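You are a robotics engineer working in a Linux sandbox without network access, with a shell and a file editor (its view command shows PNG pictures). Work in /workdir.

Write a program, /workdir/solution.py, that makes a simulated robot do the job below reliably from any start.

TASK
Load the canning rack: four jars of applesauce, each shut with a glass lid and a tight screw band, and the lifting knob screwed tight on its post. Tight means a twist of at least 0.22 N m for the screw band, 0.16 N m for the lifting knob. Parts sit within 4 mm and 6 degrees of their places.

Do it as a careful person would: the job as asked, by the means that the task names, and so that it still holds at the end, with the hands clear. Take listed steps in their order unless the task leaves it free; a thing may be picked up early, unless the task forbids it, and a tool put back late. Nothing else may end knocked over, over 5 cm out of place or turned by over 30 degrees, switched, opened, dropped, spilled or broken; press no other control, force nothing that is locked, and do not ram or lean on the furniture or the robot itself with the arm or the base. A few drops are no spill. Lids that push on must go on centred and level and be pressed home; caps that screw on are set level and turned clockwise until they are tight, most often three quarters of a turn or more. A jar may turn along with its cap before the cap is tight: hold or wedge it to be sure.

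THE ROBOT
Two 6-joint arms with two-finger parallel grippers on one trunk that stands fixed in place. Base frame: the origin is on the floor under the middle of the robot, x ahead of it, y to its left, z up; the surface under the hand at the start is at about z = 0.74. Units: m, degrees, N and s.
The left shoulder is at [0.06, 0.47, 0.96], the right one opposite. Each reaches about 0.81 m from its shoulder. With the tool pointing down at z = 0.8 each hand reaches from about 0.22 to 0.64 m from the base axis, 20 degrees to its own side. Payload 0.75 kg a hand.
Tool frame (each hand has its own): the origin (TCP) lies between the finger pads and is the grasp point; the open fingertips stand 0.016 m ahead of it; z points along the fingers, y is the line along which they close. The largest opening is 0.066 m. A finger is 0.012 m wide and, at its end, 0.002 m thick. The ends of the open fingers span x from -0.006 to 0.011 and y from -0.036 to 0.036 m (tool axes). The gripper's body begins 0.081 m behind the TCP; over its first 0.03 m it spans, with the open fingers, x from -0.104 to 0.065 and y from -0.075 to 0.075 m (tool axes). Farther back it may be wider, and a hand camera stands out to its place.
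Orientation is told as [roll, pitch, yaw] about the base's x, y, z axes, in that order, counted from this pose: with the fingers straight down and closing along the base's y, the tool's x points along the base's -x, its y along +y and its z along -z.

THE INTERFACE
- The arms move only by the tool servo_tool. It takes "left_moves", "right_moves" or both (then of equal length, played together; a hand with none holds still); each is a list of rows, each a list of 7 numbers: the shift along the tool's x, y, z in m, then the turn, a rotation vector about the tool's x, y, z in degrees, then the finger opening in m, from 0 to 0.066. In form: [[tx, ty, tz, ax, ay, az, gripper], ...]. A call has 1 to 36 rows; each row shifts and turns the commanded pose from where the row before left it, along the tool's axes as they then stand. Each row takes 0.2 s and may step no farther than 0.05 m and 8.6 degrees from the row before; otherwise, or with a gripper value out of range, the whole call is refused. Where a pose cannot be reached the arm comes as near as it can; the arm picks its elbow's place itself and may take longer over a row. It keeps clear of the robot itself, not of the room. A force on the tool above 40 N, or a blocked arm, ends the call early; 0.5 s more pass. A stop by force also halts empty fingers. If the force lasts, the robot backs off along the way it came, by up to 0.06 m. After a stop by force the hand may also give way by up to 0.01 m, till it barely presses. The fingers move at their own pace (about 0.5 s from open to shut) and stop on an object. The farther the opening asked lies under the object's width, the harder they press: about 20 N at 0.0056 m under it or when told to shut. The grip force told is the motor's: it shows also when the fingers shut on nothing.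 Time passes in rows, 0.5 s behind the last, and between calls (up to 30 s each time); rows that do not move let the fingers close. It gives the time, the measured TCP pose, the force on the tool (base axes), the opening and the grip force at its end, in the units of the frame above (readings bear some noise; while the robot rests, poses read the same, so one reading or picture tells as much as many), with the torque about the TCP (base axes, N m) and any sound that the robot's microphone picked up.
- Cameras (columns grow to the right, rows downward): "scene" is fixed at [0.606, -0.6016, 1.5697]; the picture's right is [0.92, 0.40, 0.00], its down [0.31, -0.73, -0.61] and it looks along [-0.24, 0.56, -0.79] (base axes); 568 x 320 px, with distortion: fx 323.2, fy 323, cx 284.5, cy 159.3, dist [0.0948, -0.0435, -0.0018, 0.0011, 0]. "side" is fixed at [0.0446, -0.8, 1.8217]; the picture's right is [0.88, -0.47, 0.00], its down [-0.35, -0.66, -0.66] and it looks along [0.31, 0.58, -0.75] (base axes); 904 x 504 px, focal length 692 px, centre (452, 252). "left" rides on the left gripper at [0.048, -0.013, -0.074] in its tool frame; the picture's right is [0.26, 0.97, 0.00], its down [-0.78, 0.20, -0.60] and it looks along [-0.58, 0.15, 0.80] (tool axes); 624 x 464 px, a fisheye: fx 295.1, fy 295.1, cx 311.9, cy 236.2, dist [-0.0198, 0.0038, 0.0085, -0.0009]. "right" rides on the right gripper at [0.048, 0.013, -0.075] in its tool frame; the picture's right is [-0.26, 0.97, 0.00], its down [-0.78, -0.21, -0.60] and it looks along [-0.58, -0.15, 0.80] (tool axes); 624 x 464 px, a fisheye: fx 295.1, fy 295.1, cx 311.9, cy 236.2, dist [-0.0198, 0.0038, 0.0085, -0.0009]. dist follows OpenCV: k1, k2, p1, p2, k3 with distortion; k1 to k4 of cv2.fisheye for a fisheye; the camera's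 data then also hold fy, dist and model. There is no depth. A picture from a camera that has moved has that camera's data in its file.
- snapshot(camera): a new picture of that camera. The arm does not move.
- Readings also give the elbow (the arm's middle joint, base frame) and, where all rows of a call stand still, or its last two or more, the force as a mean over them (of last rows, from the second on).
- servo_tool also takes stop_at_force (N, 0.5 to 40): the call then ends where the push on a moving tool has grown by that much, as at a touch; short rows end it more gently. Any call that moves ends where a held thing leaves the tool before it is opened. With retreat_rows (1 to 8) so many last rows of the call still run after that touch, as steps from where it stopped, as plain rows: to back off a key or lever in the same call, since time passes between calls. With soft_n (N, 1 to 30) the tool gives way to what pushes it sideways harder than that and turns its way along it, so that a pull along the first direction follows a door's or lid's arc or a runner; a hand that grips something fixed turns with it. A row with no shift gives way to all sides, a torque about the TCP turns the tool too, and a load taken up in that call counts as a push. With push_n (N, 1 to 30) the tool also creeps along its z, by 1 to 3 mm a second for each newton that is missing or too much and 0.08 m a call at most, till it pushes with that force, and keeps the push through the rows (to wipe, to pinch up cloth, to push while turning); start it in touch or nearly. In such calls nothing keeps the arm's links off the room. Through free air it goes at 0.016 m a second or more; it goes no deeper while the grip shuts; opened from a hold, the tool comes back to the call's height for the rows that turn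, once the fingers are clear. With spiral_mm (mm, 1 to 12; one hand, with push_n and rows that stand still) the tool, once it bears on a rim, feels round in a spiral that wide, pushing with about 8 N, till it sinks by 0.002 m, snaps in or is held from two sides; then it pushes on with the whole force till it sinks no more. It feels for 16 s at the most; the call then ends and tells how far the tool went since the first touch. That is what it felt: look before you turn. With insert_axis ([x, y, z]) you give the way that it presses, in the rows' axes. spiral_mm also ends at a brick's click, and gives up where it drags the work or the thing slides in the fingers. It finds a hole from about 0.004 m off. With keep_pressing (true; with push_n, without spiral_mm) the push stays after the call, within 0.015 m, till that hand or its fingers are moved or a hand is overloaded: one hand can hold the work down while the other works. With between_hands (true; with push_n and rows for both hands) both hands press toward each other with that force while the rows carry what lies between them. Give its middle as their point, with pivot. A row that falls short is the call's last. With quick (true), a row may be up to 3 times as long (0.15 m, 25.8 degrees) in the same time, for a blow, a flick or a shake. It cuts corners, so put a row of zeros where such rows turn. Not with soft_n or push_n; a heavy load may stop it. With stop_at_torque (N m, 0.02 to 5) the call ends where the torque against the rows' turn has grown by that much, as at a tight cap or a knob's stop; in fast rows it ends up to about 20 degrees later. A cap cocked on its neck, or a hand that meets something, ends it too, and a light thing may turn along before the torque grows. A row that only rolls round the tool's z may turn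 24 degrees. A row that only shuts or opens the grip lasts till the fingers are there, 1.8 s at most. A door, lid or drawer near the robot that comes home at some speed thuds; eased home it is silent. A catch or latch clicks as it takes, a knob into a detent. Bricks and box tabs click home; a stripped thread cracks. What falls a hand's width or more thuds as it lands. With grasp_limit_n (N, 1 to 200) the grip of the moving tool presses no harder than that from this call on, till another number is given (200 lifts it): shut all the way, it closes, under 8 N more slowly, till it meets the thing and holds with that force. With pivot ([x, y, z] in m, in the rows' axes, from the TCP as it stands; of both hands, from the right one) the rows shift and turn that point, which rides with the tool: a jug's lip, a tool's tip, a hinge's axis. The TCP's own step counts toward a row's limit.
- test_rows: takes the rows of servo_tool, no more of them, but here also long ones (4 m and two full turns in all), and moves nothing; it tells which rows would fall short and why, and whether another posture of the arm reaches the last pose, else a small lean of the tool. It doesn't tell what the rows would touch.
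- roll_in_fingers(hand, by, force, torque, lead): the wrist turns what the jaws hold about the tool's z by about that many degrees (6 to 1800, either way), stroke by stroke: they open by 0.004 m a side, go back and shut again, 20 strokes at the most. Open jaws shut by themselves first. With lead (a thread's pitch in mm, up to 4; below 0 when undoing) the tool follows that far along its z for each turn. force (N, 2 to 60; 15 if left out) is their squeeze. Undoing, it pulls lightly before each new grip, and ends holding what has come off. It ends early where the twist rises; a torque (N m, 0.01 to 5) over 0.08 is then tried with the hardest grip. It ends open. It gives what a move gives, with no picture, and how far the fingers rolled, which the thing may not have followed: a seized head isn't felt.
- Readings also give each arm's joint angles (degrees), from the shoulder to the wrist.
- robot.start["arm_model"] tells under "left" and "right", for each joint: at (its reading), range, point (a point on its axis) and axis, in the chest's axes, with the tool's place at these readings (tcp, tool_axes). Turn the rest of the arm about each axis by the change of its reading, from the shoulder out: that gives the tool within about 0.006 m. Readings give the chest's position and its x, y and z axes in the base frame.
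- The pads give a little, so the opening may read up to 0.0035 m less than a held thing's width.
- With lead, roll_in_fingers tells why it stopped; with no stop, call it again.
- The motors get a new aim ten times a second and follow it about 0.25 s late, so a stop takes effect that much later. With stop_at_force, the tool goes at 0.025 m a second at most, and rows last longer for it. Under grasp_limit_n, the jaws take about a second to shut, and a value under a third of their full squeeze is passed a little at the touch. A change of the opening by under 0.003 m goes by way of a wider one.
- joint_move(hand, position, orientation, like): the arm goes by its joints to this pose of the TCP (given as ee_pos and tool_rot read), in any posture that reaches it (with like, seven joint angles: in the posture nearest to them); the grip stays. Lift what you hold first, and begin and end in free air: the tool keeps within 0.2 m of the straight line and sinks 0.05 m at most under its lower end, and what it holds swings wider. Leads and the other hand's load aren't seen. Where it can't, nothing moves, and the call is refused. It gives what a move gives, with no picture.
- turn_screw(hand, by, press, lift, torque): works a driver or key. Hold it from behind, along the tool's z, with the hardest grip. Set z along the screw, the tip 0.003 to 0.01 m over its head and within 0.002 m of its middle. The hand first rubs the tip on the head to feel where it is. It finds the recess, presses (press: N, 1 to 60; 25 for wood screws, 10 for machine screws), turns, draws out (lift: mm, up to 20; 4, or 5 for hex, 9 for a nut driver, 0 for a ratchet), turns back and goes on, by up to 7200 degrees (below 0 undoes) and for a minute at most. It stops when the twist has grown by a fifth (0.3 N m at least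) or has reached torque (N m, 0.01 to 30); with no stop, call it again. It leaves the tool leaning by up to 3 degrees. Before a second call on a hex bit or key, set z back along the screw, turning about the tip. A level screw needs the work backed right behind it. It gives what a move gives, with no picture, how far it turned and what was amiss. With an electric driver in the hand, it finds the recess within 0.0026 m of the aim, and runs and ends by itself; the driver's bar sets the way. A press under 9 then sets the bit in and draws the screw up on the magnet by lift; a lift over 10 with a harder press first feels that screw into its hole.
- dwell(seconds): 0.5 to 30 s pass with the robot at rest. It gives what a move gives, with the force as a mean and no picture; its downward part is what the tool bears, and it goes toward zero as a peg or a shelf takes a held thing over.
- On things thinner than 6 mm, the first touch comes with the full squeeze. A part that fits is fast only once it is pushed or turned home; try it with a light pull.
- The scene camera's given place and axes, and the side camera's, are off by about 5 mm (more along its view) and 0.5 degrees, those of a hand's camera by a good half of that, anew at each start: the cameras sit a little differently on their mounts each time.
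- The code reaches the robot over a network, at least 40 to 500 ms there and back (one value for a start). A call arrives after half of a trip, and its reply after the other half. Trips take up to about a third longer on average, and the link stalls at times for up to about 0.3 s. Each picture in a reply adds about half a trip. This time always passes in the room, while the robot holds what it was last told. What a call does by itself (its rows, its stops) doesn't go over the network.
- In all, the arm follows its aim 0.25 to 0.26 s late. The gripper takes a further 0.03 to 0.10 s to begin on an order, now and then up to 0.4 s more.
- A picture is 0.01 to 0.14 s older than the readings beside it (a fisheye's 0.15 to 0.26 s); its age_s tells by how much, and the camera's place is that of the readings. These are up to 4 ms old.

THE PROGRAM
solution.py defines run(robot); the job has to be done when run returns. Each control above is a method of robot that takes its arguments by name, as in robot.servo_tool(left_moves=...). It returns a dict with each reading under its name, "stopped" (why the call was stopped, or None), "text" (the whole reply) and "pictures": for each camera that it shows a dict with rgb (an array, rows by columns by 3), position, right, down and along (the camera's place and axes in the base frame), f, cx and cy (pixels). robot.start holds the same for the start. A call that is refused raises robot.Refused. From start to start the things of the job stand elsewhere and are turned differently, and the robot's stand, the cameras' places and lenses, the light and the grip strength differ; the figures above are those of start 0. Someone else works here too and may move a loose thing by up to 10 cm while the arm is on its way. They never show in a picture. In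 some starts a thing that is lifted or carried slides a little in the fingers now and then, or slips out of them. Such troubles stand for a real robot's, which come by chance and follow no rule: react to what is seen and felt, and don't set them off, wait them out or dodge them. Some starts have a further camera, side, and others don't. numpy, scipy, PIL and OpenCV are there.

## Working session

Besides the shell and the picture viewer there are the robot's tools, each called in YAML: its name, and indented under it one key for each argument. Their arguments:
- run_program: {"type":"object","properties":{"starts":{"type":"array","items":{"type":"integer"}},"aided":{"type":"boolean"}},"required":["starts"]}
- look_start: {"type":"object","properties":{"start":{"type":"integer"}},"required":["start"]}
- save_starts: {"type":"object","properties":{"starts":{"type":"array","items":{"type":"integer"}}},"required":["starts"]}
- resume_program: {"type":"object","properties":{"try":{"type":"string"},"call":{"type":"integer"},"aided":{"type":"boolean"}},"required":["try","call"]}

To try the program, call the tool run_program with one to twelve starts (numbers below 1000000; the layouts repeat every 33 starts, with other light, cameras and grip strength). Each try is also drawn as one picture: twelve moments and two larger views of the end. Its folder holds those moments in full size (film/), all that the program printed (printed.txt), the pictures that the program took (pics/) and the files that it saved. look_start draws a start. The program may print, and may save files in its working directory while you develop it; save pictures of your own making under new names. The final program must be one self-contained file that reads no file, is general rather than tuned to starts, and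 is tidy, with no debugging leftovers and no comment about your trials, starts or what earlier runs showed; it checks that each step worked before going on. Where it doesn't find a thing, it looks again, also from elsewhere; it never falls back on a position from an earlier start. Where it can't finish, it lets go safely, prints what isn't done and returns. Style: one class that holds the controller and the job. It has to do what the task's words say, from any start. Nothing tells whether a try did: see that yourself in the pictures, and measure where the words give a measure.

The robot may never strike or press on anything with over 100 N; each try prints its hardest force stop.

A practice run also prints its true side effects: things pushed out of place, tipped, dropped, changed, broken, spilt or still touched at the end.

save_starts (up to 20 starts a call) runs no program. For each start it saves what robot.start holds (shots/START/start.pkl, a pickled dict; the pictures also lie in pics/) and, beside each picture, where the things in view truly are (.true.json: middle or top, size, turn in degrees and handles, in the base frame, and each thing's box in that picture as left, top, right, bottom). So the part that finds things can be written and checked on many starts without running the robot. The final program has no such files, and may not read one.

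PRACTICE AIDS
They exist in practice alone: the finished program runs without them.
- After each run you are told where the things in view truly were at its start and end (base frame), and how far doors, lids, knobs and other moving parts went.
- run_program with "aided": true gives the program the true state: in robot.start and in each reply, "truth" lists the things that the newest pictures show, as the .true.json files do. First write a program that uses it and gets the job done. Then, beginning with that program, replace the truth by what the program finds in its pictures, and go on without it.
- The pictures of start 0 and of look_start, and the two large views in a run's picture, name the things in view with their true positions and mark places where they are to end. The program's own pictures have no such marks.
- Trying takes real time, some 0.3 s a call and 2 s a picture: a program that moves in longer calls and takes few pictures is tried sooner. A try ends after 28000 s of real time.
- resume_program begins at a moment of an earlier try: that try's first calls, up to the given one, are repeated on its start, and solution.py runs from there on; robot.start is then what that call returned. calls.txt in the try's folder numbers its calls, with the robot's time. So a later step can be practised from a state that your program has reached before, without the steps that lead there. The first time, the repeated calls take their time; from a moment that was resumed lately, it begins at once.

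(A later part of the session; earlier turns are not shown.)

View /workdir/v/m.png

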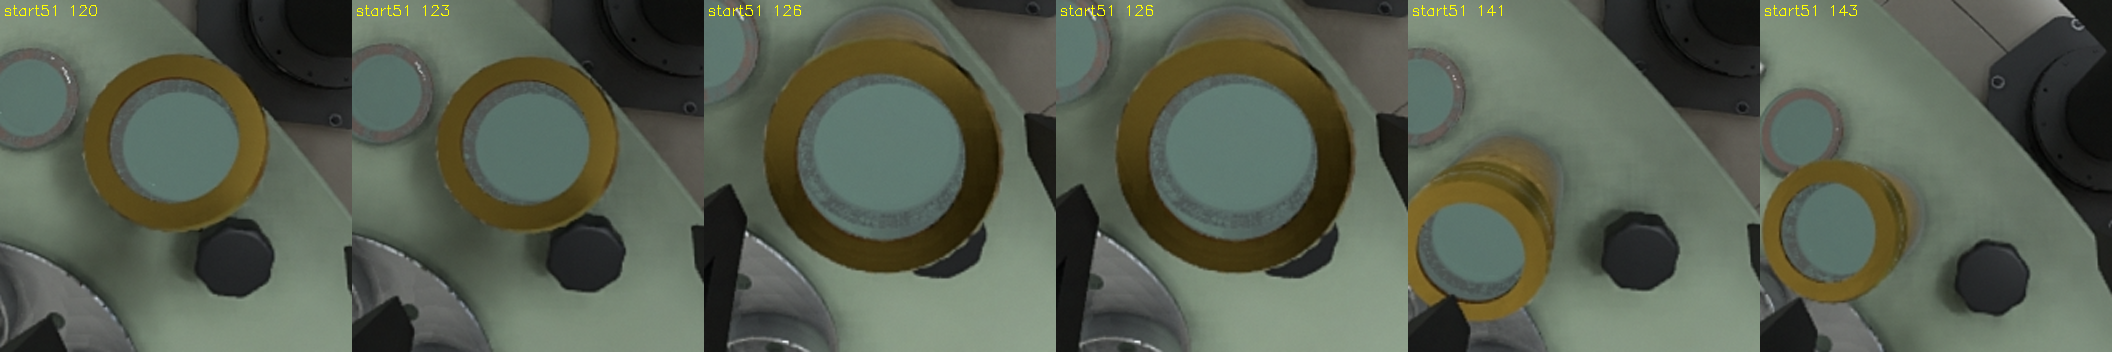

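```bash
cd /workdir && cat build.sh && wc -l src/* dev.py && cat dev.py && cat src/a_geom.py
```

```text
cd /workdir; cat src/a_geom.py src/b_vision.py src/c_job.py > sol.py
if [ "$1" = final ]; then cp sol.py solution.py; else cat sol.py dev.py > solution.py; fi
python -c "import solution" && wc -l solution.py
  175 src/a_geom.py
  444 src/b_vision.py
 1117 src/c_job.py
  115 dev.py
 1851 total


# ---- development wrapper (not part of the final program)
import pickle, traceback, time as _time
np.set_printoptions(precision=4, suppress=True, linewidth=220)
_NM = {'jar': 'preserving jar', 'lidded': 'preserving jar', 'banded': 'preserving jar', 'shut': 'preserving jar', 'lid': 'glass lid', 'band': 'screw band', 'knob': 'lifting knob', 'rack': 'canning rack'}

def stress(job, say):
    rng = np.random.default_rng(int(job.reading['left_ee_pos'][0] * 1e4)); put = job.put_down; count = {}
    def put_down(hand, goal, *a):
        SEARCH[:2] = 0; kind = job.arms[hand].held.kind; count[kind] = count.get(kind, 0) + 1
        if goal.base.kind in JARS and count[kind] == 1:
            for i in (0, 1): SEARCH[i] = about(Z, rng.choice([0, 180, 0, 180, 90, 270]) + rng.uniform(-30, 30) + bearing(hand, goal.base.at) + a[0]) @ X * rng.uniform(.004, .0065)
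            say('OFFSETS', SEARCH[0], SEARCH[1])
        return put(hand, goal, *a)
    job.put_down = put_down; job.missing = lambda: [] if job.known('shut') else ['x']
    job.run()


EXPERIMENT = stress; MAX_FAILURES = 4


def run(robot):
    log = []; out = open('ev.txt', 'w'); st = Record(n=0, truth=[], depth=0, pics=0, t=0, troubles=0)
    def say(*a): print('%4d %5.0f' % (st.n, st.t), ' ' * st.depth, *a, file=out, flush=True)
    class Proxy:
        start = robot.start; Refused = robot.Refused
        def __getattr__(s, name):
            def f(**k):
                try: r = getattr(robot, name)(**k)
                except robot.Refused as e: say('REFUSED', name, str(e)[:200]); raise
                st.n += 1; st.t = r.get('time', st.t)
                if r.get('truth'): st.truth = r['truth']
                if name != 'snapshot':
                    if r.get('stopped'): say('STOP', r['stopped'][:110])
                    for l in r['text'].split('\n'):
                        if 'out of reach' in l or 'sound' in l.lower() or 'fell short' in l: say('TEXT', l[:170])
                    log.append(dict(kind=name, n=st.n, args=k, r={a: b for a, b in r.items() if a not in ('pictures', 'truth')}))
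                return r
            return f
    job = CanningJob(Proxy())
    def tr(kind, at, axes):
        h = POST_TOP if kind == 'rack' else .068 if kind in JARS else PARTS[kind].height
        c = at + axes[:, 2] * h / 2; T = [t for t in st.truth if t['name'] == _NM[kind]]
        if not T: return ''
        t = min(T, key=lambda t: length(t['centre'] - c)); return 'err%s tilt%s' % (np.round((c - t['centre']) * 1000, 1), t['tilt'])
    def caps(t):
        J = [u for u in st.truth if u['name'] == _NM['jar'] and length((u['centre'] - t.at)[:2]) < .02]
        return J and t.kind in JARS and ' '.join('%s%s/%d' % (u['name'][6:], ((np.array(u['centre']) - J[0]['centre']) * 1000).round().astype(int), u['tilt']) for u in st.truth if u is not J[0] and length((u['centre'] - t.at)[:2]) < .02 and 'rack' not in u['name']) or ''
    def fmt(a):
        if isinstance(a, Record):
            if hasattr(a, 'thing'): return 'PLAN %s %s->%s %s t%d y%d/%d c%.1f' % (a.hand, fmt(a.thing), a.goal.base.kind, place_of(a.goal).round(3), a.tilt, a.take, a.put, a.cost) + ' BOLD' * a.bold
            if hasattr(a, 'kind'): return '%s%s' % (a.kind, a.at.round(3))
            return '.'
        if isinstance(a, np.ndarray): return str(a.round(4)) if a.size < 4 else '.'
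        return str(a) if isinstance(a, (str, int, float)) else '.'
    def wrapm(name, after=None, before=True):
        f = getattr(job, name)
        def g(*a, **k):
            if before: say(name, *map(fmt, a)); st.depth += 1
            try:
                r = f(*a, **k)
                if after: after(r, *a)
                return r
            except Exception as e:
                if name in ('step', 'recover'): say('TROUBLE', e if isinstance(e, RuntimeError) else traceback.format_exc()); st.troubles += 1
                raise
            finally:
                if before: st.depth -= 1
        setattr(job, name, g)
    for n in ('carry_out', 'screw_band', 'screw_knob', 'drag_rack', 'recover', 'set_aside', 'end_hoist', 'set_down', 'lose', 'search', 'square_lid'): wrapm(n)
    wrapm('step', before=False)
    def a_survey(r):
        say('errors', *[(h, a.error.round(1)) for h, a in job.arms.items()]); say('obstacles', len(job.obstacles), 'rack', job.rack.at)
        say(*['%s%s#%d' % (t.kind, t.at.round(3), t.sightings) for t in job.things])
        pickle.dump((job.ground, job.obstacles, [(t.kind, t.at) for t in job.things], job.rack), open('map%d.pkl' % st.n, 'wb'))
    wrapm('survey', a_survey)
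    def a_snap(shot, hand):
        arm = job.arms[hand]; st.pics += 1; shot.n = st.n
        log.append(dict(kind='snap', n=st.n, hand=hand, q=shot.q, opening=shot.opening, truth=st.truth, held=arm.held and dict(vars(arm.held)),
                        things=[(t.kind, t.at.copy(), t.axes) for t in job.things], rack=job.rack and (job.rack.at, job.rack.axes), other=job.pose('right' if hand == 'left' else 'left')))
        cv2.imwrite('s%04d.png' % st.n, shot.rgb)
    wrapm('snapshot', a_snap, False)
    def dump(*a): pickle.dump(dict(log=log, arms={h: dict(error=a.error, camera=a.camera, table=getattr(a, 'table', None)) for h, a in job.arms.items()}), open('log.pkl', 'wb'))
    wrapm('recover', dump, False); wrapm('screw_band', dump, False)
    def a_look(view, hand):
        held = job.arms[hand].held
        if held: say('inhand', held.kind, "%.2f" % held.score, (held.at * 1000).round(1), 'lean%.1f' % lean_of((view.tool[1] @ held.axes)[:, 2]), tr(held.kind, view.tool[0] + view.tool[1] @ held.at, view.tool[1] @ held.axes))
    wrapm('look', a_look, False)
    wrapm('inspect', lambda r, h, t, *a: say('seen', fmt(t), tr(t.kind, t.at, t.axes), caps(t)), False)
    wrapm('check_rack', lambda r, v: say('rack', job.rack.at, '%.1f' % turn_of(job.rack.axes)[2], tr('rack', job.rack.at, job.rack.axes)), False)
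    wrapm('gauge', lambda r, h, t: say('gauged', fmt(t), 'lean%.1f' % lean_of(t.axes[:, 2]), tr('lid', t.at, t.axes)), False)
    def a_sits(r, h, base):
        held = job.arms[h].held; p, a = job.pose(h)
        if base.kind in JARS: say('sits', r, held.kind, "%.2f" % held.score, (held.at * 1000).round(1), 'lean%.1f' % lean_of(a @ held.axes[:, 2]), tr(held.kind, p + a @ held.at, a @ held.axes))
    wrapm('sits', a_sits, False)
    wrapm('catches', lambda r, h: say('catches', r, [(e['r'][h + '_ee_pos'][2], e['r'][h + '_contact_force'][2]) for e in log[-3:]]), False)
    def a_side(r, jar, at, side):
        T = [t for t in st.truth if t['name'] == _NM['jar']]; t = min(T, key=lambda t: length(t['centre'] - at)) if T else None
        say('side', (job.pose('left')[0]).round(4), 'jar', t and t['centre'], 'F', job.reading['left_contact_force'], job.reading['right_contact_force'])
    wrapm('hold_from_side', a_side, False)
    def a_settle(r, h, p, *a): say('settle', h[0], ((job.pose(h)[0] - p) * 1000).round(1))
    wrapm('settle', a_settle, False)
    wrapm('lower', lambda r, h, p, *a: say('lower', h[0], ((job.pose(h)[0] - p) * 1000).round(1), 'F', job.reading[h + '_contact_force']), False)
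    wrapm('reach_down', lambda r, h, p, *a: say('down', h[0], ((job.pose(h)[0] - p) * 1000).round(1), 'F', job.reading[h + '_contact_force']), False)
    wrapm('set_jaws', lambda r, h, o, *a: o or say('grip', h[0], job.width(h), job.reading[h + '_finger_force']), False)
    wrapm('roll', lambda r, h, a, *b: a > 0 and say('roll', h[0], int(a), 'q6 %d' % job.joints(h)[5], 'T', job.reading[h + '_wrist_torque'][2], 'z%.4f' % job.pose(h)[0][2], 'F', job.reading[h + '_contact_force'], job.width(h), r), False)
    try:
        EXPERIMENT(job, say) if EXPERIMENT else job.run()
        say('END', job.missing())
        print('END', job.missing(), 'calls', st.n, 'troubles', st.troubles)
    except Exception:
        say(traceback.format_exc()); print(traceback.format_exc()[-600:])
    finally:
        dump()
"""Shut four jars with lid and band, load them into the canning rack and screw on its knob.

The hand cameras find everything. The first round of pictures also calibrates both arms, so that
every pose below is a true pose and not a motor reading. The job then runs as a loop that picks its
next step from what was last seen; a step that fails is left safely and planned again.
"""
from itertools import product
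from types import SimpleNamespace as Record

import cv2
import numpy as np
from scipy.ndimage import map_coordinates
from scipy.optimize import least_squares
from scipy.spatial.transform import Rotation

X, Y, Z = np.eye(3)
TABLE = 0.74
# The front edge and the top of the platform that bears the arms.
PLATFORM = 0.175, 0.833
SIDE = {"left": 1, "right": -1}

# The arms. Joint angles are in degrees: waist, shoulder, elbow, forearm roll, wrist pitch and roll.
DOWN = np.diag([-1.0, 1.0, -1.0])
UPPER_ARM, FOREARM, HAND = 0.3059, 0.300, 0.1997
OPEN = 0.066
# An arm's error: six joint offsets, the shift of its base (mm) and two tilts of its camera.
ERROR_MEAN = np.array([0, -0.88, 0.49, 0, 0, 0, -1.3, 0, -1.5, 0, 0])
ERROR_MODES = np.diag([0.2, 0.3, 0.3, 2.5, 1.4, 2.5, 2.0, 1.6, 1.8, 0.2, 0.2])
ERROR_MODES[[0, 7, 6], [3, 3, 4]] = -0.82, -1.3, 3.8


def turn(vector):
    """Rotation matrices of rotation vectors given in degrees."""
    vector = np.asarray(vector, float)
    matrices = Rotation.from_rotvec(vector.reshape(-1, 3), degrees=True).as_matrix()
    return matrices.reshape(vector.shape + (3,))


def about(axis, angle):
    return turn(np.multiply.outer(angle, axis))


def turn_of(matrix):
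    return Rotation.from_matrix(matrix).as_rotvec(degrees=True)


def length(vector):
    return np.linalg.norm(vector, axis=-1)


def unit(vector):
    return vector / (length(vector)[..., None] + 1e-12)


def wrap(angle):
    return (angle + 180) % 360 - 180


def lean_of(axis):
    return np.degrees(np.arctan2(length(axis[:2]), axis[2]))


def leaning(axis, most=180):
    """The smallest rotation that takes the vertical to this axis, or toward it by so many degrees."""
    return turn(unit(np.cross(Z, axis)) * min(lean_of(axis), most))


def shoulder(hand):
    return np.array([0.06, 0.47 * SIDE[hand], 0.9602])


def nearer_hand(point):
    return "left" if point[1] > 0 else "right"


def bearing(hand, point):
    offset = point - shoulder(hand)
    return np.degrees(np.arctan2(offset[..., 1], offset[..., 0]))


def pointing(yaw, tilt=0.0):
    """Tool axes with the fingers closing level, tilted forward from straight down."""
    return about(Z, yaw) @ about(-Y, tilt) @ DOWN


def forward(hand, q):
    """Tool position and axes at these joint angles."""
    waist = about(Z, q[..., 0])
    upper = waist @ about(Y, q[..., 1] - 90)
    fore = upper @ about(Y, q[..., 2])
    wrist = fore @ about(X, q[..., 3]) @ about(Y, q[..., 4]) @ about(X, q[..., 5])
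    position = shoulder(hand) + UPPER_ARM * upper[..., 0] + FOREARM * fore[..., 0] + HAND * wrist[..., 0]
    return position, wrist[..., ::-1] * [-1, 1, 1]


def inverse(hand, position, axes, bend=1):
    """Joint angles for a tool pose, with the wrist bent down (bend 1) or up (bend -1)."""
    arm = position - HAND * axes[..., 2] - shoulder(hand)
    span = length(arm)
    elbow = np.arccos(np.clip((span**2 - UPPER_ARM**2 - FOREARM**2) / (2 * UPPER_ARM * FOREARM), -1, 1))
    rise = np.arcsin(arm[..., 2] / span) + np.arctan2(FOREARM * np.sin(elbow), UPPER_ARM + FOREARM * np.cos(elbow))
    waist = np.arctan2(arm[..., 1], arm[..., 0])
    fore = about(Z, np.degrees(waist)) @ about(Y, np.degrees(elbow - rise))
    m = fore.swapaxes(-1, -2) @ (axes[..., ::-1] * [1, 1, -1])
    wrist = (np.arctan2(bend * m[..., 1, 0], -bend * m[..., 2, 0]),
             bend * np.arccos(np.clip(m[..., 0, 0], -1, 1)),
             np.arctan2(bend * m[..., 0, 1], bend * m[..., 0, 2]))
    return np.degrees(np.stack([waist, np.pi / 2 - rise, elbow, *wrist], -1))


def reachable(q, bold=False):
    """Whether a posture keeps well off the joints' limits and the wrist's singularity."""
    least, most = [-120, -30, 26 - 10 * bold, -70, 12, -150], [120, 78 + 10 * bold, 140, 70, 120, 150]
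    return ((q > least) & (q < most)).all(-1)


def paced(postures):
    """The steps through some postures, made shorter where the elbow is nearly straight and the joints would race."""
    return np.vstack([np.linspace(a, b, int(8 * abs(b - a)[1:3].max() / max(min(a[2], b[2]), 10)) + 2)[1:]
                      for a, b in zip(postures, postures[1:])])


def tipped(hand, position, axes, angle):
    """These axes, tilted further away from the shoulder."""
    return about(about(Z, bearing(hand, position)) @ -Y, angle) @ axes


def within_reach(hand, position, axes):
    """These axes, tipped as far as the arm needs to get there."""
    options = tipped(hand, position, axes, np.arange(70))
    return options[np.argmax(inverse(hand, position, options)[:, 2] > 24)]


def levers(q):
    """How far the upper arm, the forearm and the hand stand out against gravity."""
    return np.sin(np.radians(np.cumsum(q[..., [1, 2, 4]], -1)))


def joint_error(q, error):
    """True joint angles less the read ones: fixed offsets and the links' sag."""
    sag = np.array([[0, 0.40, 0, 0, 0, 0], [0, 0.20, -0.26, 0, 0, 0], [0, 0.07, -0.09, 0, 0.2, 0]])
    return error[:6] + levers(q) @ sag


def true_pose(hand, q, error):
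    position, axes = forward(hand, q + joint_error(q, error))
    return position + error[6:9] / 1000, axes


def friction_band(q):
    """Middle and half width of the band within which the joints trail their command."""
    load = levers(q) @ [0.55 * UPPER_ARM, 0.3 * FOREARM, 0.1 * HAND]
    low = np.array([-0.18, 2 * load, -0.1, -0.17, -0.28, -0.18])
    high = np.array([0.18, 0.8 + 9 * load, 0.95, 0.17, 0.28, 0.18])
    return (high + low) / 2, (high - low) / 2


def hand_points(opening):
    """Points on the fingers and on the gripper's body, in the tool frame."""
    points = []
    for back in np.arange(0, 0.09, 0.0125):
        outer = opening / 2 + min(0.002 + 0.48 * back, 0.042)
        points += [(x, side * y, 0.016 - back) for x in (-0.006 - 0.25 * back, 0.011 + 0.17 * back)
                   for y in (opening / 2, outer) for side in (1, -1)]
    for z in (-0.081, -0.111):
        points += [(x, y, z) for x in (-0.035, 0, 0.035) for y in np.linspace(-0.075, 0.075, 7)]
        points += [(x, y, z) for x in (-0.104, -0.082, -0.06, 0.05, 0.065) for y in (-0.027, 0, 0.027)]
    points += product((-0.035, 0.035), (-0.03, 0, 0.03), (-0.14, -0.17, -0.2, -0.23))
    return np.array(points + [(0.053, y, -0.07) for y in (-0.018, 0.018)])


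def placed(points, position, axes):
    """Points of a frame, for each of its poses."""
    return points @ axes.swapaxes(-1, -2) + position[..., None, :]
```

```bash
cd /workdir && sed -n 1,520p src/c_job.py
```

```text
# Poses are given for the left hand and mirrored for the right one. A viewpoint is x, y, z, tilt and turn outward.
PARK, FLIP = np.array([0.27, 0.42, 1.0]), np.array([0.594, 0.337, 1.0])
VIEWPOINTS = [(0.46, 0.30, 1.0, -25, -75), (0.54, 0.26, 0.94, -25, -75), (0.54, 0.30, 1.0, 20, -25),
              (0.58, 0.26, 1.0, 20, 25), (0.50, 0.26, 1.0, -25, 75), (0.46, 0.26, 0.94, -25, 0),
              (0.30, 0.18, 1.0, -25, -25), (0.34, 0.06, 1.0, 0, 25)]
# Where a thing lies in the tool frame when the camera looks at it: ahead of the fingers, or beside what they hold.
AHEAD, BESIDE = np.array([0.022, 0, 0.07]), np.array([0.041, 0, 0.082])
# Leans of the hand with which it looks again where glare hides a thing.
GLANCES = np.array([(0, 0, 0), (0, 18, 0), (20, 0, 0), (-20, 0, 0)])
# Leans of the hand from which it measures a lid's slant.
GAUGE_LEANS = np.array([(25, 0, 0), (-25, 0, 0), (0, 0, 0)])
# The stances in which a hand may hold a thing: turns from the arm's bearing, and tilts.
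YAWS, TILTS = np.meshgrid(np.arange(-120, 121, 10), np.arange(0, 61, 5))
UPRIGHT_REACH = 0.56
# How far the hand's outline has to stay from other things in an ordinary stance, and in a bold one.
LEAST_GAP = {False: 0.001, True: -0.008}
WRIST_RANGE = 160
# The left hand holds a hanging jar this far above its foot, and waits for it this far back.
SIDE_HOLD, STANDOFF = 0.028, 0.09
# The right hand turns a band with its grasp point this far above the jar's foot, clear of the glass.
BAND_HOLD = 0.079
MAX_FAILURES = 20
# Twists (N m) read at the wrist, friction included: enough where the fingers can give no more, and plenty.
TWISTS = {"shut": (0.28, 0.38), "knob": (0.22, 0.30)}
# Where a part is tried in turn when it does not sink into its place.
SEARCH = np.array([(0, 0, 0), (0, 0, 0), (-2, 0, 0), (0, -2, 0), (2, 0, 0), (0, 2, 0)]) / 1000


def grip_pose(kind, at, axes, yaw, tilt):
    """The tool pose that holds a part in this stance."""
    part = PARTS[kind]
    tool = axes @ pointing(yaw, tilt)
    sin, cos = np.sin(np.radians(tilt)), np.cos(np.radians(tilt))
    lead = 0.007 * sin if kind in ("shut", "knob") else 0.004 + 0.003 * sin
    point = np.stack([lead, 0 * lead, 0.016 - (part.depth - (0.011 - lead) * sin) / cos], -1)
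    return at + part.hold * axes[:, 2] - (tool @ point[..., None])[..., 0], tool


def level_pose(hand):
    """The pose in which a hand, pointing level, lets its wrist bend the other way."""
    position = FLIP * [1, SIDE[hand], 1]
    return position, pointing(bearing(hand, position), 90)


def aloft(position, axes):
    """The pose high above a level hand, and a little behind it."""
    return np.append(position[:2], FLIP[2]) - 0.03 * axes[:, 2], axes


def jaws_for(kind):
    return min(OPEN, PARTS[kind].width + 0.018)


def top_of(thing):
    return thing.at + Z * PARTS[thing.kind].height


def is_sure(thing):
    """Whether a thing has been seen more than once, or from close by."""
    return thing.sightings > 1 or thing.range < 0.22


def is_same(thing, found):
    alike = thing.kind == found.kind or {thing.kind, found.kind} <= set(JARS)
    return alike and length((thing.at - found.at)[:2]) < 0.025


def is_gone(view, thing):
    """Whether a close view shows the bare table where a thing's round feature should be."""
    part = PARTS[thing.kind]
    feature = placed(ring(np.mean(part.look.rings[0][1:3]), part.mark), thing.at, thing.axes)
    return length(thing.at - view.eye) < 0.4 and shade_round(view, "bare", feature).sum() > 60


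def seat(base, offset, sink, slack, cost=0.0):
    """A place for a part's foot, which goes with its base. The part sinks into it, but for some slack."""
    return Record(base=base, offset=offset, sink=sink, slack=slack, cost=cost)


def on_table(at, cost=0.0):
    return seat(Record(kind="table", at=at, axes=np.eye(3)), np.zeros(3), 0.005, 0.007, cost)


def place_of(goal):
    return goal.base.at + goal.base.axes @ goal.offset


def distance_to_line(points, start, end):
    share = np.clip((points - start) @ (end - start) / ((end - start) @ (end - start) + 1e-12), 0, 1)
    return length((points - start - share[..., None] * (end - start))[..., :2])


class CanningJob:
    """The controller and the job. A step that cannot go on raises RuntimeError."""

    def __init__(self, robot):
        self.robot, self.reading = robot, robot.start
        self.arms = {hand: Record(error=ERROR_MEAN, opening=OPEN, held=None, parked=False) for hand in SIDE}
        for hand, arm in self.arms.items():
            picture = robot.start["pictures"][hand]
            position, axes = forward(hand, self.joints(hand))
            arm.camera = Record(eye=(picture["position"] - position) @ axes, dist=np.array(picture["dist"]),
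                                axes=axes.T @ np.transpose([picture[name] for name in ("right", "down", "along")]),
                                focal=np.array([picture["f"], picture["fy"]]),
                                centre=np.array([picture["cx"], picture["cy"]]))
            self.resync(hand)
        self.things, self.obstacles = [], []
        self.rack = self.hoist = self.squared = None
        self.clear_maps()
        self.calibrated = self.mapped = self.knob_on = self.knob_tight = False
        # Plans are varied by chance, the more the more steps have lately failed.
        self.chance, self.unease = np.random.default_rng(0), 0.0

    # Moving an arm

    def joints(self, hand):
        axes = Rotation.from_euler("xyz", self.reading[hand + "_tool_rot"], degrees=True).as_matrix() @ DOWN
        bend = 1 if self.reading[hand + "_joint angles"][5] > 0 else -1
        return inverse(hand, np.array(self.reading[hand + "_ee_pos"]), axes, bend)

    def pose(self, hand):
        return true_pose(hand, self.joints(hand), self.arms[hand].error)

    def upright(self, hand):
        """The tool's axes, set to point straight down."""
        axes = self.pose(hand)[1]
        return leaning(-axes[:, 2]).T @ axes

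    def posture(self, hand, position, axes, bend=None):
        """The joint readings at which the tool truly has this pose."""
        error = self.arms[hand].error
        q = inverse(hand, position - error[6:9] / 1000, axes, bend or np.sign(self.joints(hand)[4]))
        return q - joint_error(q, error)

    def resync(self, hand, q=None):
        """Take the command to lie in the middle of the friction band round a posture."""
        arm = self.arms[hand]
        arm.bias, arm.play = np.zeros(6), np.zeros(6)
        arm.command = self.command_for(hand, self.joints(hand) if q is None else q, 0)

    def command_for(self, hand, q, play):
        middle, half = friction_band(q)
        position, axes = forward(hand, q - middle + play * half)
        bias = self.arms[hand].bias
        return position - bias[:3], turn(-bias[3:]) @ axes

    def rows_to(self, hand, position, axes):
        arm = self.arms[hand]
        (start, posed), arm.command = arm.command, (position, axes)
        twist = turn_of(posed.T @ axes)
        count = int(max(length(position - start) / 0.049, length(twist) / 8.5)) + 1
        return [[*(position - start) / count @ posed @ turn(twist * i / count), *twist / count, arm.opening]
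                for i in range(count)]

    def send(self, hand, rows, **limits):
        """Play rows; tells whether a rising twist has ended them."""
        for first in range(0, len(rows), 36):
            moves = {hand + "_moves": np.array(rows[first:first + 36], float).tolist()}
            self.reading = self.robot.servo_tool(**moves, **limits)
            stopped = self.reading["stopped"] or "out of reach" in self.reading["text"] and "a pose is out of reach"
            if stopped:
                self.resync(hand)
                if "torque" in stopped and "stop_at_torque" in limits:
                    return True
                raise RuntimeError(stopped)
        return False

    def follow(self, hand, postures, learn=0.0):
        """Lead the joints through their friction along some postures, and learn a share of the final miss."""
        arm, last, rows = self.arms[hand], self.joints(hand), []
        arm.parked = False
        for q in paced([last, *postures]):
            arm.play = np.clip(arm.play + (q - last) / 0.06, -1, 1)
            if not rows:
                rows += self.rows_to(hand, *self.command_for(hand, last, arm.play))
            rows, last = rows + self.rows_to(hand, *self.command_for(hand, q, arm.play)), q
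        rows += [[0] * 6 + [arm.opening]] * 2 + self.rows_to(hand, *self.command_for(hand, last, 0))
        self.send(hand, rows)
        (position, axes), (goal, posed) = forward(hand, self.joints(hand)), forward(hand, last)
        limit = np.repeat([0.02, 3.5], 3)
        arm.bias = np.clip(arm.bias + learn * np.append(position - goal, turn_of(axes @ posed.T)), -limit, limit)

    def move(self, hand, position, axes, step=0.02):
        """Go in a straight line, and ease into its end."""
        start, posed = self.pose(hand)
        twist = turn_of(posed.T @ axes)
        count = int(max(length(position - start) / step, length(twist) / 6)) + 1
        shares = np.append(np.arange(1, count), [count - 0.4, count - 0.12, count])[:, None] / count
        self.follow(hand, self.posture(hand, start + shares * (position - start), posed @ turn(shares * twist)))

    def settle(self, hand, position, axes, tolerance, back=0.012 * Z):
        """Come to a pose from the same side, again and again, until the hand rests close enough to it."""
        q = self.posture(hand, position, axes)
        away = self.posture(hand, position + back, axes) - q
        away = np.where(away < -0.05, -1, 1) * np.maximum(abs(away), [0.5, 0.8, 0.8, 1, 1, 1])
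        for learn in (0.9, 0.7, 0.6, 0.5, 0.5, 0.5):
            self.follow(hand, q + np.outer([1, 1, 0.7, 0.4, 0.15, 0], away), learn)
            miss = self.pose(hand)[0] - position
            if length(np.cross(miss, unit(back))) < tolerance and length(miss) < 0.003:
                return

    def push(self, hand):
        """The force with which a hand bears down."""
        return self.reading[hand + "_contact_force"][2]

    def lower(self, hand, position, axes):
        """Go down to a pose, with a light push if the hand sticks; tells how far above it the hand rests."""
        self.move(hand, position, axes, 0.003)
        short = self.pose(hand)[0][2] - position[2]
        if short > 0.0015 and self.push(hand) < 8:
            self.move(hand, position - Z * min(short, 0.004), axes, 0.003)
        return self.pose(hand)[0][2] - position[2]

    def reach_down(self, hand, position, axes):
        """Go down to a pose in free air, anew if the hand rests too high or too low; tells how far above it is."""
        aim = position
        for tries in range(4):
            if tries:
                self.move(hand, position + Z * 0.01, axes)
            self.move(hand, aim, axes, 0.003)
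            miss = self.pose(hand)[0][2] - position[2]
            if abs(miss) < 0.0025 or miss > 0 and self.push(hand) > 10:
                break
            aim = aim - Z * np.clip(0.6 * miss, -0.003, 0.003)
        return miss

    def roll(self, hand, angle, step=24, **limits):
        """Turn the wrist, clockwise from above; tells whether a rising twist has stopped it."""
        arm, count = self.arms[hand], int(abs(angle) / step) + 1
        arm.command = arm.command[0], arm.command[1] @ about(Z, angle)
        return self.send(hand, [[0, 0, 0, 0, 0, angle / count, arm.opening]] * count, **limits)

    def set_jaws(self, hand, opening, force=200):
        self.arms[hand].opening = opening
        self.send(hand, [[0] * 6 + [opening]] * 2, grasp_limit_n=force)

    def width(self, hand):
        return self.reading[hand + "_grip_width"]

    def holds(self, hand, kind, slack=0.003):
        return self.arms[hand].opening == 0 and abs(self.width(hand) - PARTS[kind].width) < slack

    def grip(self, hand, kind, slack=0.003):
        self.set_jaws(hand, 0, 20 if kind == "lid" else 200)
        if not self.holds(hand, kind, slack):
            raise RuntimeError(f"the {hand} hand has missed the {kind}")

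    def swing(self, hand, position, axes, bend):
        """Go by the joints, in free air; only so can the wrist bend the other way."""
        q = self.posture(hand, position, axes, bend)
        position, axes = forward(hand, q - friction_band(q)[0])
        self.reading = self.robot.joint_move(
            hand=hand, position=position.tolist(), like=[-SIDE[hand] * q[0], q[1], 0, q[2], 0, q[4], 0],
            orientation=Rotation.from_matrix(axes @ DOWN).as_euler("xyz", degrees=True).tolist())
        self.arms[hand].parked = False
        self.resync(hand, None if self.reading["stopped"] else q)
        if self.reading["stopped"]:
            raise RuntimeError(self.reading["stopped"])

    # Keeping clear

    def gap(self, points, without=()):
        """How far each set of points stays from the platform and from the things on the table."""
        solids = [(*thing.at[:2], PARTS[thing.kind].radius, envelope(thing)[:, 2].max())
                  for thing in self.things if not any(thing is other for other in without)]
        if self.rack and not any(self.rack is other for other in without):
            solids += [(*self.rack.at[:2], RACK_RADIUS, TABLE + WELL_RIM), (*self.rack.at[:2], 0.012, TABLE + POST_TOP)]
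        solids = np.reshape(solids + self.obstacles, (-1, 4))
        low, high = points.reshape(-1, 3).min(0), points.reshape(-1, 3).max(0)
        away = length(np.clip(solids[:, :2], low[:2], high[:2]) - solids[:, :2]) - solids[:, 2]
        gaps = np.minimum(np.maximum(points[..., 0] - PLATFORM[0], points[..., 2] - PLATFORM[1]).min(-1), 0.05)
        for x, y, radius, top in solids[np.maximum(away, low[2] - solids[:, 3]) < 0.05]:
            beside = np.sqrt((points[..., 0] - x) ** 2 + (points[..., 1] - y) ** 2) - radius
            gaps = np.minimum(gaps, np.maximum(beside, points[..., 2] - top).min(-1))
        return gaps

    def is_clear(self, hand, position, axes):
        """Whether the hand and its load are well clear of everything in all these poses."""
        arm = self.arms[hand]
        points = hand_points(arm.opening or self.width(hand))
        points = placed(np.vstack([points, envelope(arm.held)]) if arm.held else points, position, axes)
        return points[..., 2].min() > TABLE + 0.022 and self.gap(points).min() > (0.013 if arm.held else 0.018)

    def route(self, hand, position, axes):
        """Postures that go up, across and down, as low as is clear; a jar rather goes round things than over."""
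        arm, ends = self.arms[hand], (self.pose(hand), (position, axes))

        def raised(end, height):
            point = np.append(end[0][:2], max(height, end[0][2]))
            return self.posture(hand, point, within_reach(hand, point, end[1]))

        low = min(end[0][2] for end in ends)
        if not arm.held and length((position - ends[0][0])[:2]) > 0.1:
            low = max(low, TABLE + POST_TOP + 0.035)
        aside = unit(np.cross(Z, position - ends[0][0]))
        bulges = (0, 0.04, -0.04, 0.08, -0.08) if arm.held and arm.held.kind in JARS else (0,)
        for level, bulge in product(np.arange(low, max(low + 0.01, 1.05), 0.012), bulges):
            first, last = (raised(end, level) for end in ends)
            middle, posed = true_pose(hand, (first + last) / 2, arm.error)
            via = middle + bulge * aside
            bent = self.posture(hand, via, posed)
            if bulge and (bent[2] < 35 or on_map(ring_mean(np.float32(self.ground), 0, 0.05), via[None]) < 0.6):
                continue
            sweep = length(position - ends[0][0]) / (0.028 if arm.held else 0.04), abs(last - first).max() / 7
            share = np.linspace(0, 1, int(max(sweep) + 30 * abs(bulge)) + 3)[:, None]
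            across = first + share * (last - first) + 4 * share * (1 - share) * (bent - (first + last) / 2)
            if self.is_clear(hand, *true_pose(hand, across, arm.error)):
                break
        up, down = ([raised(end, height) for height in np.arange(end[0][2], level, 0.02)] for end in ends)
        return [*up[1:], *across, *down[::-1]]

    def travel(self, hand, position, axes):
        self.follow(hand, self.route(hand, position, axes))

    def park(self, hand):
        if not self.arms[hand].parked:
            position = PARK * [1, SIDE[hand], 1]
            axes = pointing(bearing(hand, position))
            if self.joints(hand)[4] > 0:
                self.travel(hand, position, axes)
            else:
                self.travel(hand, *aloft(*self.pose(hand)))
                self.travel(hand, *level_pose(hand))
            self.swing(hand, position, axes, 1)
            self.arms[hand].parked = True

    def use(self, hand):
        """Make room for one hand by parking the other."""
        self.park("left" if hand == "right" else "right")

    # Seeing

    def snapshot(self, hand):
        rgb = self.robot.snapshot(camera=hand)["pictures"][hand]["rgb"]
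        return Record(hand=hand, rgb=rgb, q=self.joints(hand), opening=self.width(hand))

    def close_view(self, shot):
        """A picture as a view in the tool frame."""
        arm = self.arms[shot.hand]
        view = Record(**vars(shot), **vars(arm.camera), shades=shades(shot.rgb, arm.table))
        rows, columns = np.indices(shot.rgb.shape[:2])
        view.clear = np.float32(np.hypot(columns - view.centre[0], rows - view.centre[1]) < 1.03 * view.focal[0])
        view.clear[:3] = view.clear[-3:] = view.clear[:, :3] = view.clear[:, -3:] = 0
        return view

    def view_of(self, shot):
        """A picture as a view in the base frame, less the fingers and what they hold, which is measured anew."""
        arm, view = self.arms[shot.hand], self.close_view(shot)
        hide_fingers(view, shot.opening)
        if arm.held:
            fit = trace_held(view, arm.held)
            arm.held.score = fit.score
            if fit.score > 0.5:
                arm.held.at, arm.held.axes = fit.at, fit.axes
            hide(view, envelope(arm.held, 0.002))
        position, axes = true_pose(shot.hand, shot.q, arm.error)
        axes = axes @ turn([*arm.error[9:], 0])
        view.tool, view.eye, view.axes = (position, axes), position + axes @ view.eye, axes @ view.axes
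        return view

    def less_jars(self, view):
        """A view in which the jars and the knob count as hidden too."""
        view = Record(**{**vars(view), "clear": view.clear.copy()})
        for thing in self.known(*JARS, "knob"):
            if (envelope(thing) - view.eye).dot(view.axes[:, 2]).min() > 0:
                hide(view, envelope(thing, 0.002))
        return view

    def clear_maps(self):
        """The cells that have been seen bare, those where nothing can stand, and those of the table as a whole."""
        self.ground, self.blocked, self.extent = (np.full(CELLS.shape[:2], value) for value in (False, False, True))

    def note(self, view):
        """Bring the list of things and the table's map up to date."""
        sightings = detect(view)
        for thing in self.things:
            if is_gone(view, thing) and not any(is_same(thing, found) for found in sightings):
                self.lose(thing)
        for found in sightings:
            same = [thing for thing in self.things if is_same(thing, found)]
            if same:
                self.update(same[0], found, view)
            elif self.is_new(found, view):
                self.things.append(found)
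        if self.misses_rack(view):
            self.mapped = False
        bare = cv2.erode(view.shades["bare"], np.ones((3, 3))) * self.less_jars(view).clear
        self.ground |= (from_above(view, 0, bare)[0] > 0.9) & self.extent & ~self.blocked

    def misses_rack(self, view):
        """Whether a view shows the bare table where the rack should be."""
        bare = shade_round(self.less_jars(view), "bare", ring(0.092, PLATE) + self.rack.at)
        return length(self.rack.at - view.eye) < 0.5 and bare.sum() > 13

    def update(self, thing, found, view):
        """Take in another sighting of a thing. What a jar bears is only believed from close above."""
        moved = length((thing.at - found.at)[:2]) > 0.01
        if (thing.kind, found.kind) == ("shut", "banded"):
            ray = top_of(found) - view.eye
            found.kind, found.at = "shut", found.at + ray * (TABLE + PLATE * self.in_rack(found) - found.at[2]) / ray[2]
        if found.kind != thing.kind and (found.range > 0.3 or lean_of(view.eye - top_of(found)) > 35):
            return
        if thing.gauged and not moved:
            found.at = trace_part(view, "lid", thing.at, thing.axes, (0.003, 0.003, 0.0002), 0.2).at
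            found.axes, found.gauged = thing.axes, True
        found.sightings += thing.sightings
        if found.range < max(0.22, thing.range) or moved:
            vars(thing).update(vars(found))
        thing.sightings, thing.view = found.sightings, view

    def forget(self, thing):
        self.things = [other for other in self.things if other is not thing]

    def lose(self, thing):
        """Forget a thing that is not where it was. It has to be searched for, unless it was only glimpsed."""
        self.mapped &= not is_sure(thing)
        self.forget(thing)

    def knows(self, thing):
        return any(thing is other for other in self.things)

    def known(self, *kinds):
        return [thing for thing in self.things if thing.kind in kinds and is_sure(thing)]

    def is_new(self, found, view):
        """Whether a sighting that fits no known thing is believed.

        Nothing is seen through a jar, and only its sauce, seen from the side, tells a capped jar from a loose cap.
        """
        sight = top_of(found) - view.eye
        passes = [view.eye + sight * (TABLE + z - view.eye[2]) / sight[2] for z in (0.05, 0.075)]
        return (all(distance_to_line(jar.at, *passes) > 0.025 for jar in self.known(*JARS))
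                and (found.kind in LOOSE or lean_of(-sight) > 28))

    def look(self, hand):
        view = self.view_of(self.snapshot(hand))
        self.note(view)
        return view

    def look_at(self, hand, point, axes, offset):
        """Look with the point at this place in the tool frame, or from as much higher as is clear."""
        for extra in range(0, 60, 3):
            posed = tipped(hand, point, axes, extra)
            position = point - posed @ offset
            while not self.is_clear(hand, position, posed):
                position = position + Z * 0.006
            if inverse(hand, position, posed)[2] > 30:
                break
        self.travel(hand, position, posed)
        return self.look(hand)

    def inspect(self, hand, thing, axes, offset):
        """Measure a thing from close by. If it is not seen from other sides either, it is forgotten."""
        kind = thing.kind
        for lean in GLANCES:
            view = self.look_at(hand, top_of(thing), axes @ turn(lean), offset + Z * 0.0015 * length(lean))
            if not self.knows(thing):
                break
            if thing.view is view and thing.kind != kind:
                raise RuntimeError(f"the {kind} has turned out to be a {thing.kind} one")
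            if thing.view is view:
                return
        self.lose(thing)
        raise RuntimeError(f"the {kind} is not where it was")

    def gauge(self, hand, lid):
        """Measure how high and how level a lid lies."""
        self.use(hand)
        self.set_jaws(hand, OPEN)
        axes = pointing(bearing(hand, lid.at))
        views = [self.look_at(hand, top_of(lid), axes @ turn(lean), AHEAD) for lean in GAUGE_LEANS]
        fit = trace_lid(views, lid)
        if not fit and self.knows(lid):
            views += [self.look_at(hand, top_of(lid), axes @ turn(lean), AHEAD) for lean in GLANCES[1:] * 0.7]
            fit = trace_lid(views, lid)
        if not fit or not self.knows(lid):
            self.lose(lid)
            raise RuntimeError("the lid is not where it was")
        lid.at, lid.axes, lid.gauged = fit.at, fit.axes, True

    def check_rack(self, view):
        """See that the rack has stayed near its place, and measure it unless a held jar hides most of it."""
        held = self.arms[view.hand].held
        fit = trace([self.less_jars(view)], RACK_SHAPE, self.rack.at, self.rack.axes, (0.004, 0.004, 0.0007), 0.1, 4,
                    reaches=(14, 9, 5, 3, 3))
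        if fit.score > 0.47 and fit.seen > 0.2 and not (held and held.kind in JARS):
            self.shift_rack(fit.at, fit.axes)
        if fit.score < 0.3 and fit.seen > 0.4 or self.misses_rack(view):
            self.mapped = False
            raise RuntimeError("the rack is not where it was")

    def shift_rack(self, at, axes):
        """Give the rack a new pose, and with it all that it bears."""
        at, axes = np.append(at[:2], TABLE), about(Z, np.degrees(np.arctan2(axes[1, 0], axes[0, 0])))
        for thing in filter(self.in_rack, self.things):
            thing.at = at + axes @ self.rack.axes.T @ (thing.at - self.rack.at)
        self.rack.at, self.rack.axes = at, axes

    def inspect_rack(self, hand):
        self.use(hand)
        axes = pointing(bearing(hand, self.rack.at))
        self.check_rack(self.look_at(hand, self.rack.at, axes, np.array([0, 0, 0.16])))

    def survey(self):
        """Look over the whole table with both hands, each time from slightly different places."""
        shots = []
        for hand in sorted(SIDE, key=lambda hand: SIDE[hand] * self.pose(hand)[0][1]):
            self.use(hand)
            for *position, tilt, outward in VIEWPOINTS:
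                position = np.multiply(position, [1, SIDE[hand], 1])
                position[:2] += self.calibrated * self.chance.uniform(-0.03, 0.03, 2)
                self.travel(hand, position, pointing(bearing(hand, position) + SIDE[hand] * outward, tilt))
                shots.append(self.snapshot(hand))
        if not self.calibrated:
            self.learn_arms(shots)
        views = [self.view_of(shot) for shot in shots]
        fit = find_rack(views)
        if fit.score < 0.45:
```

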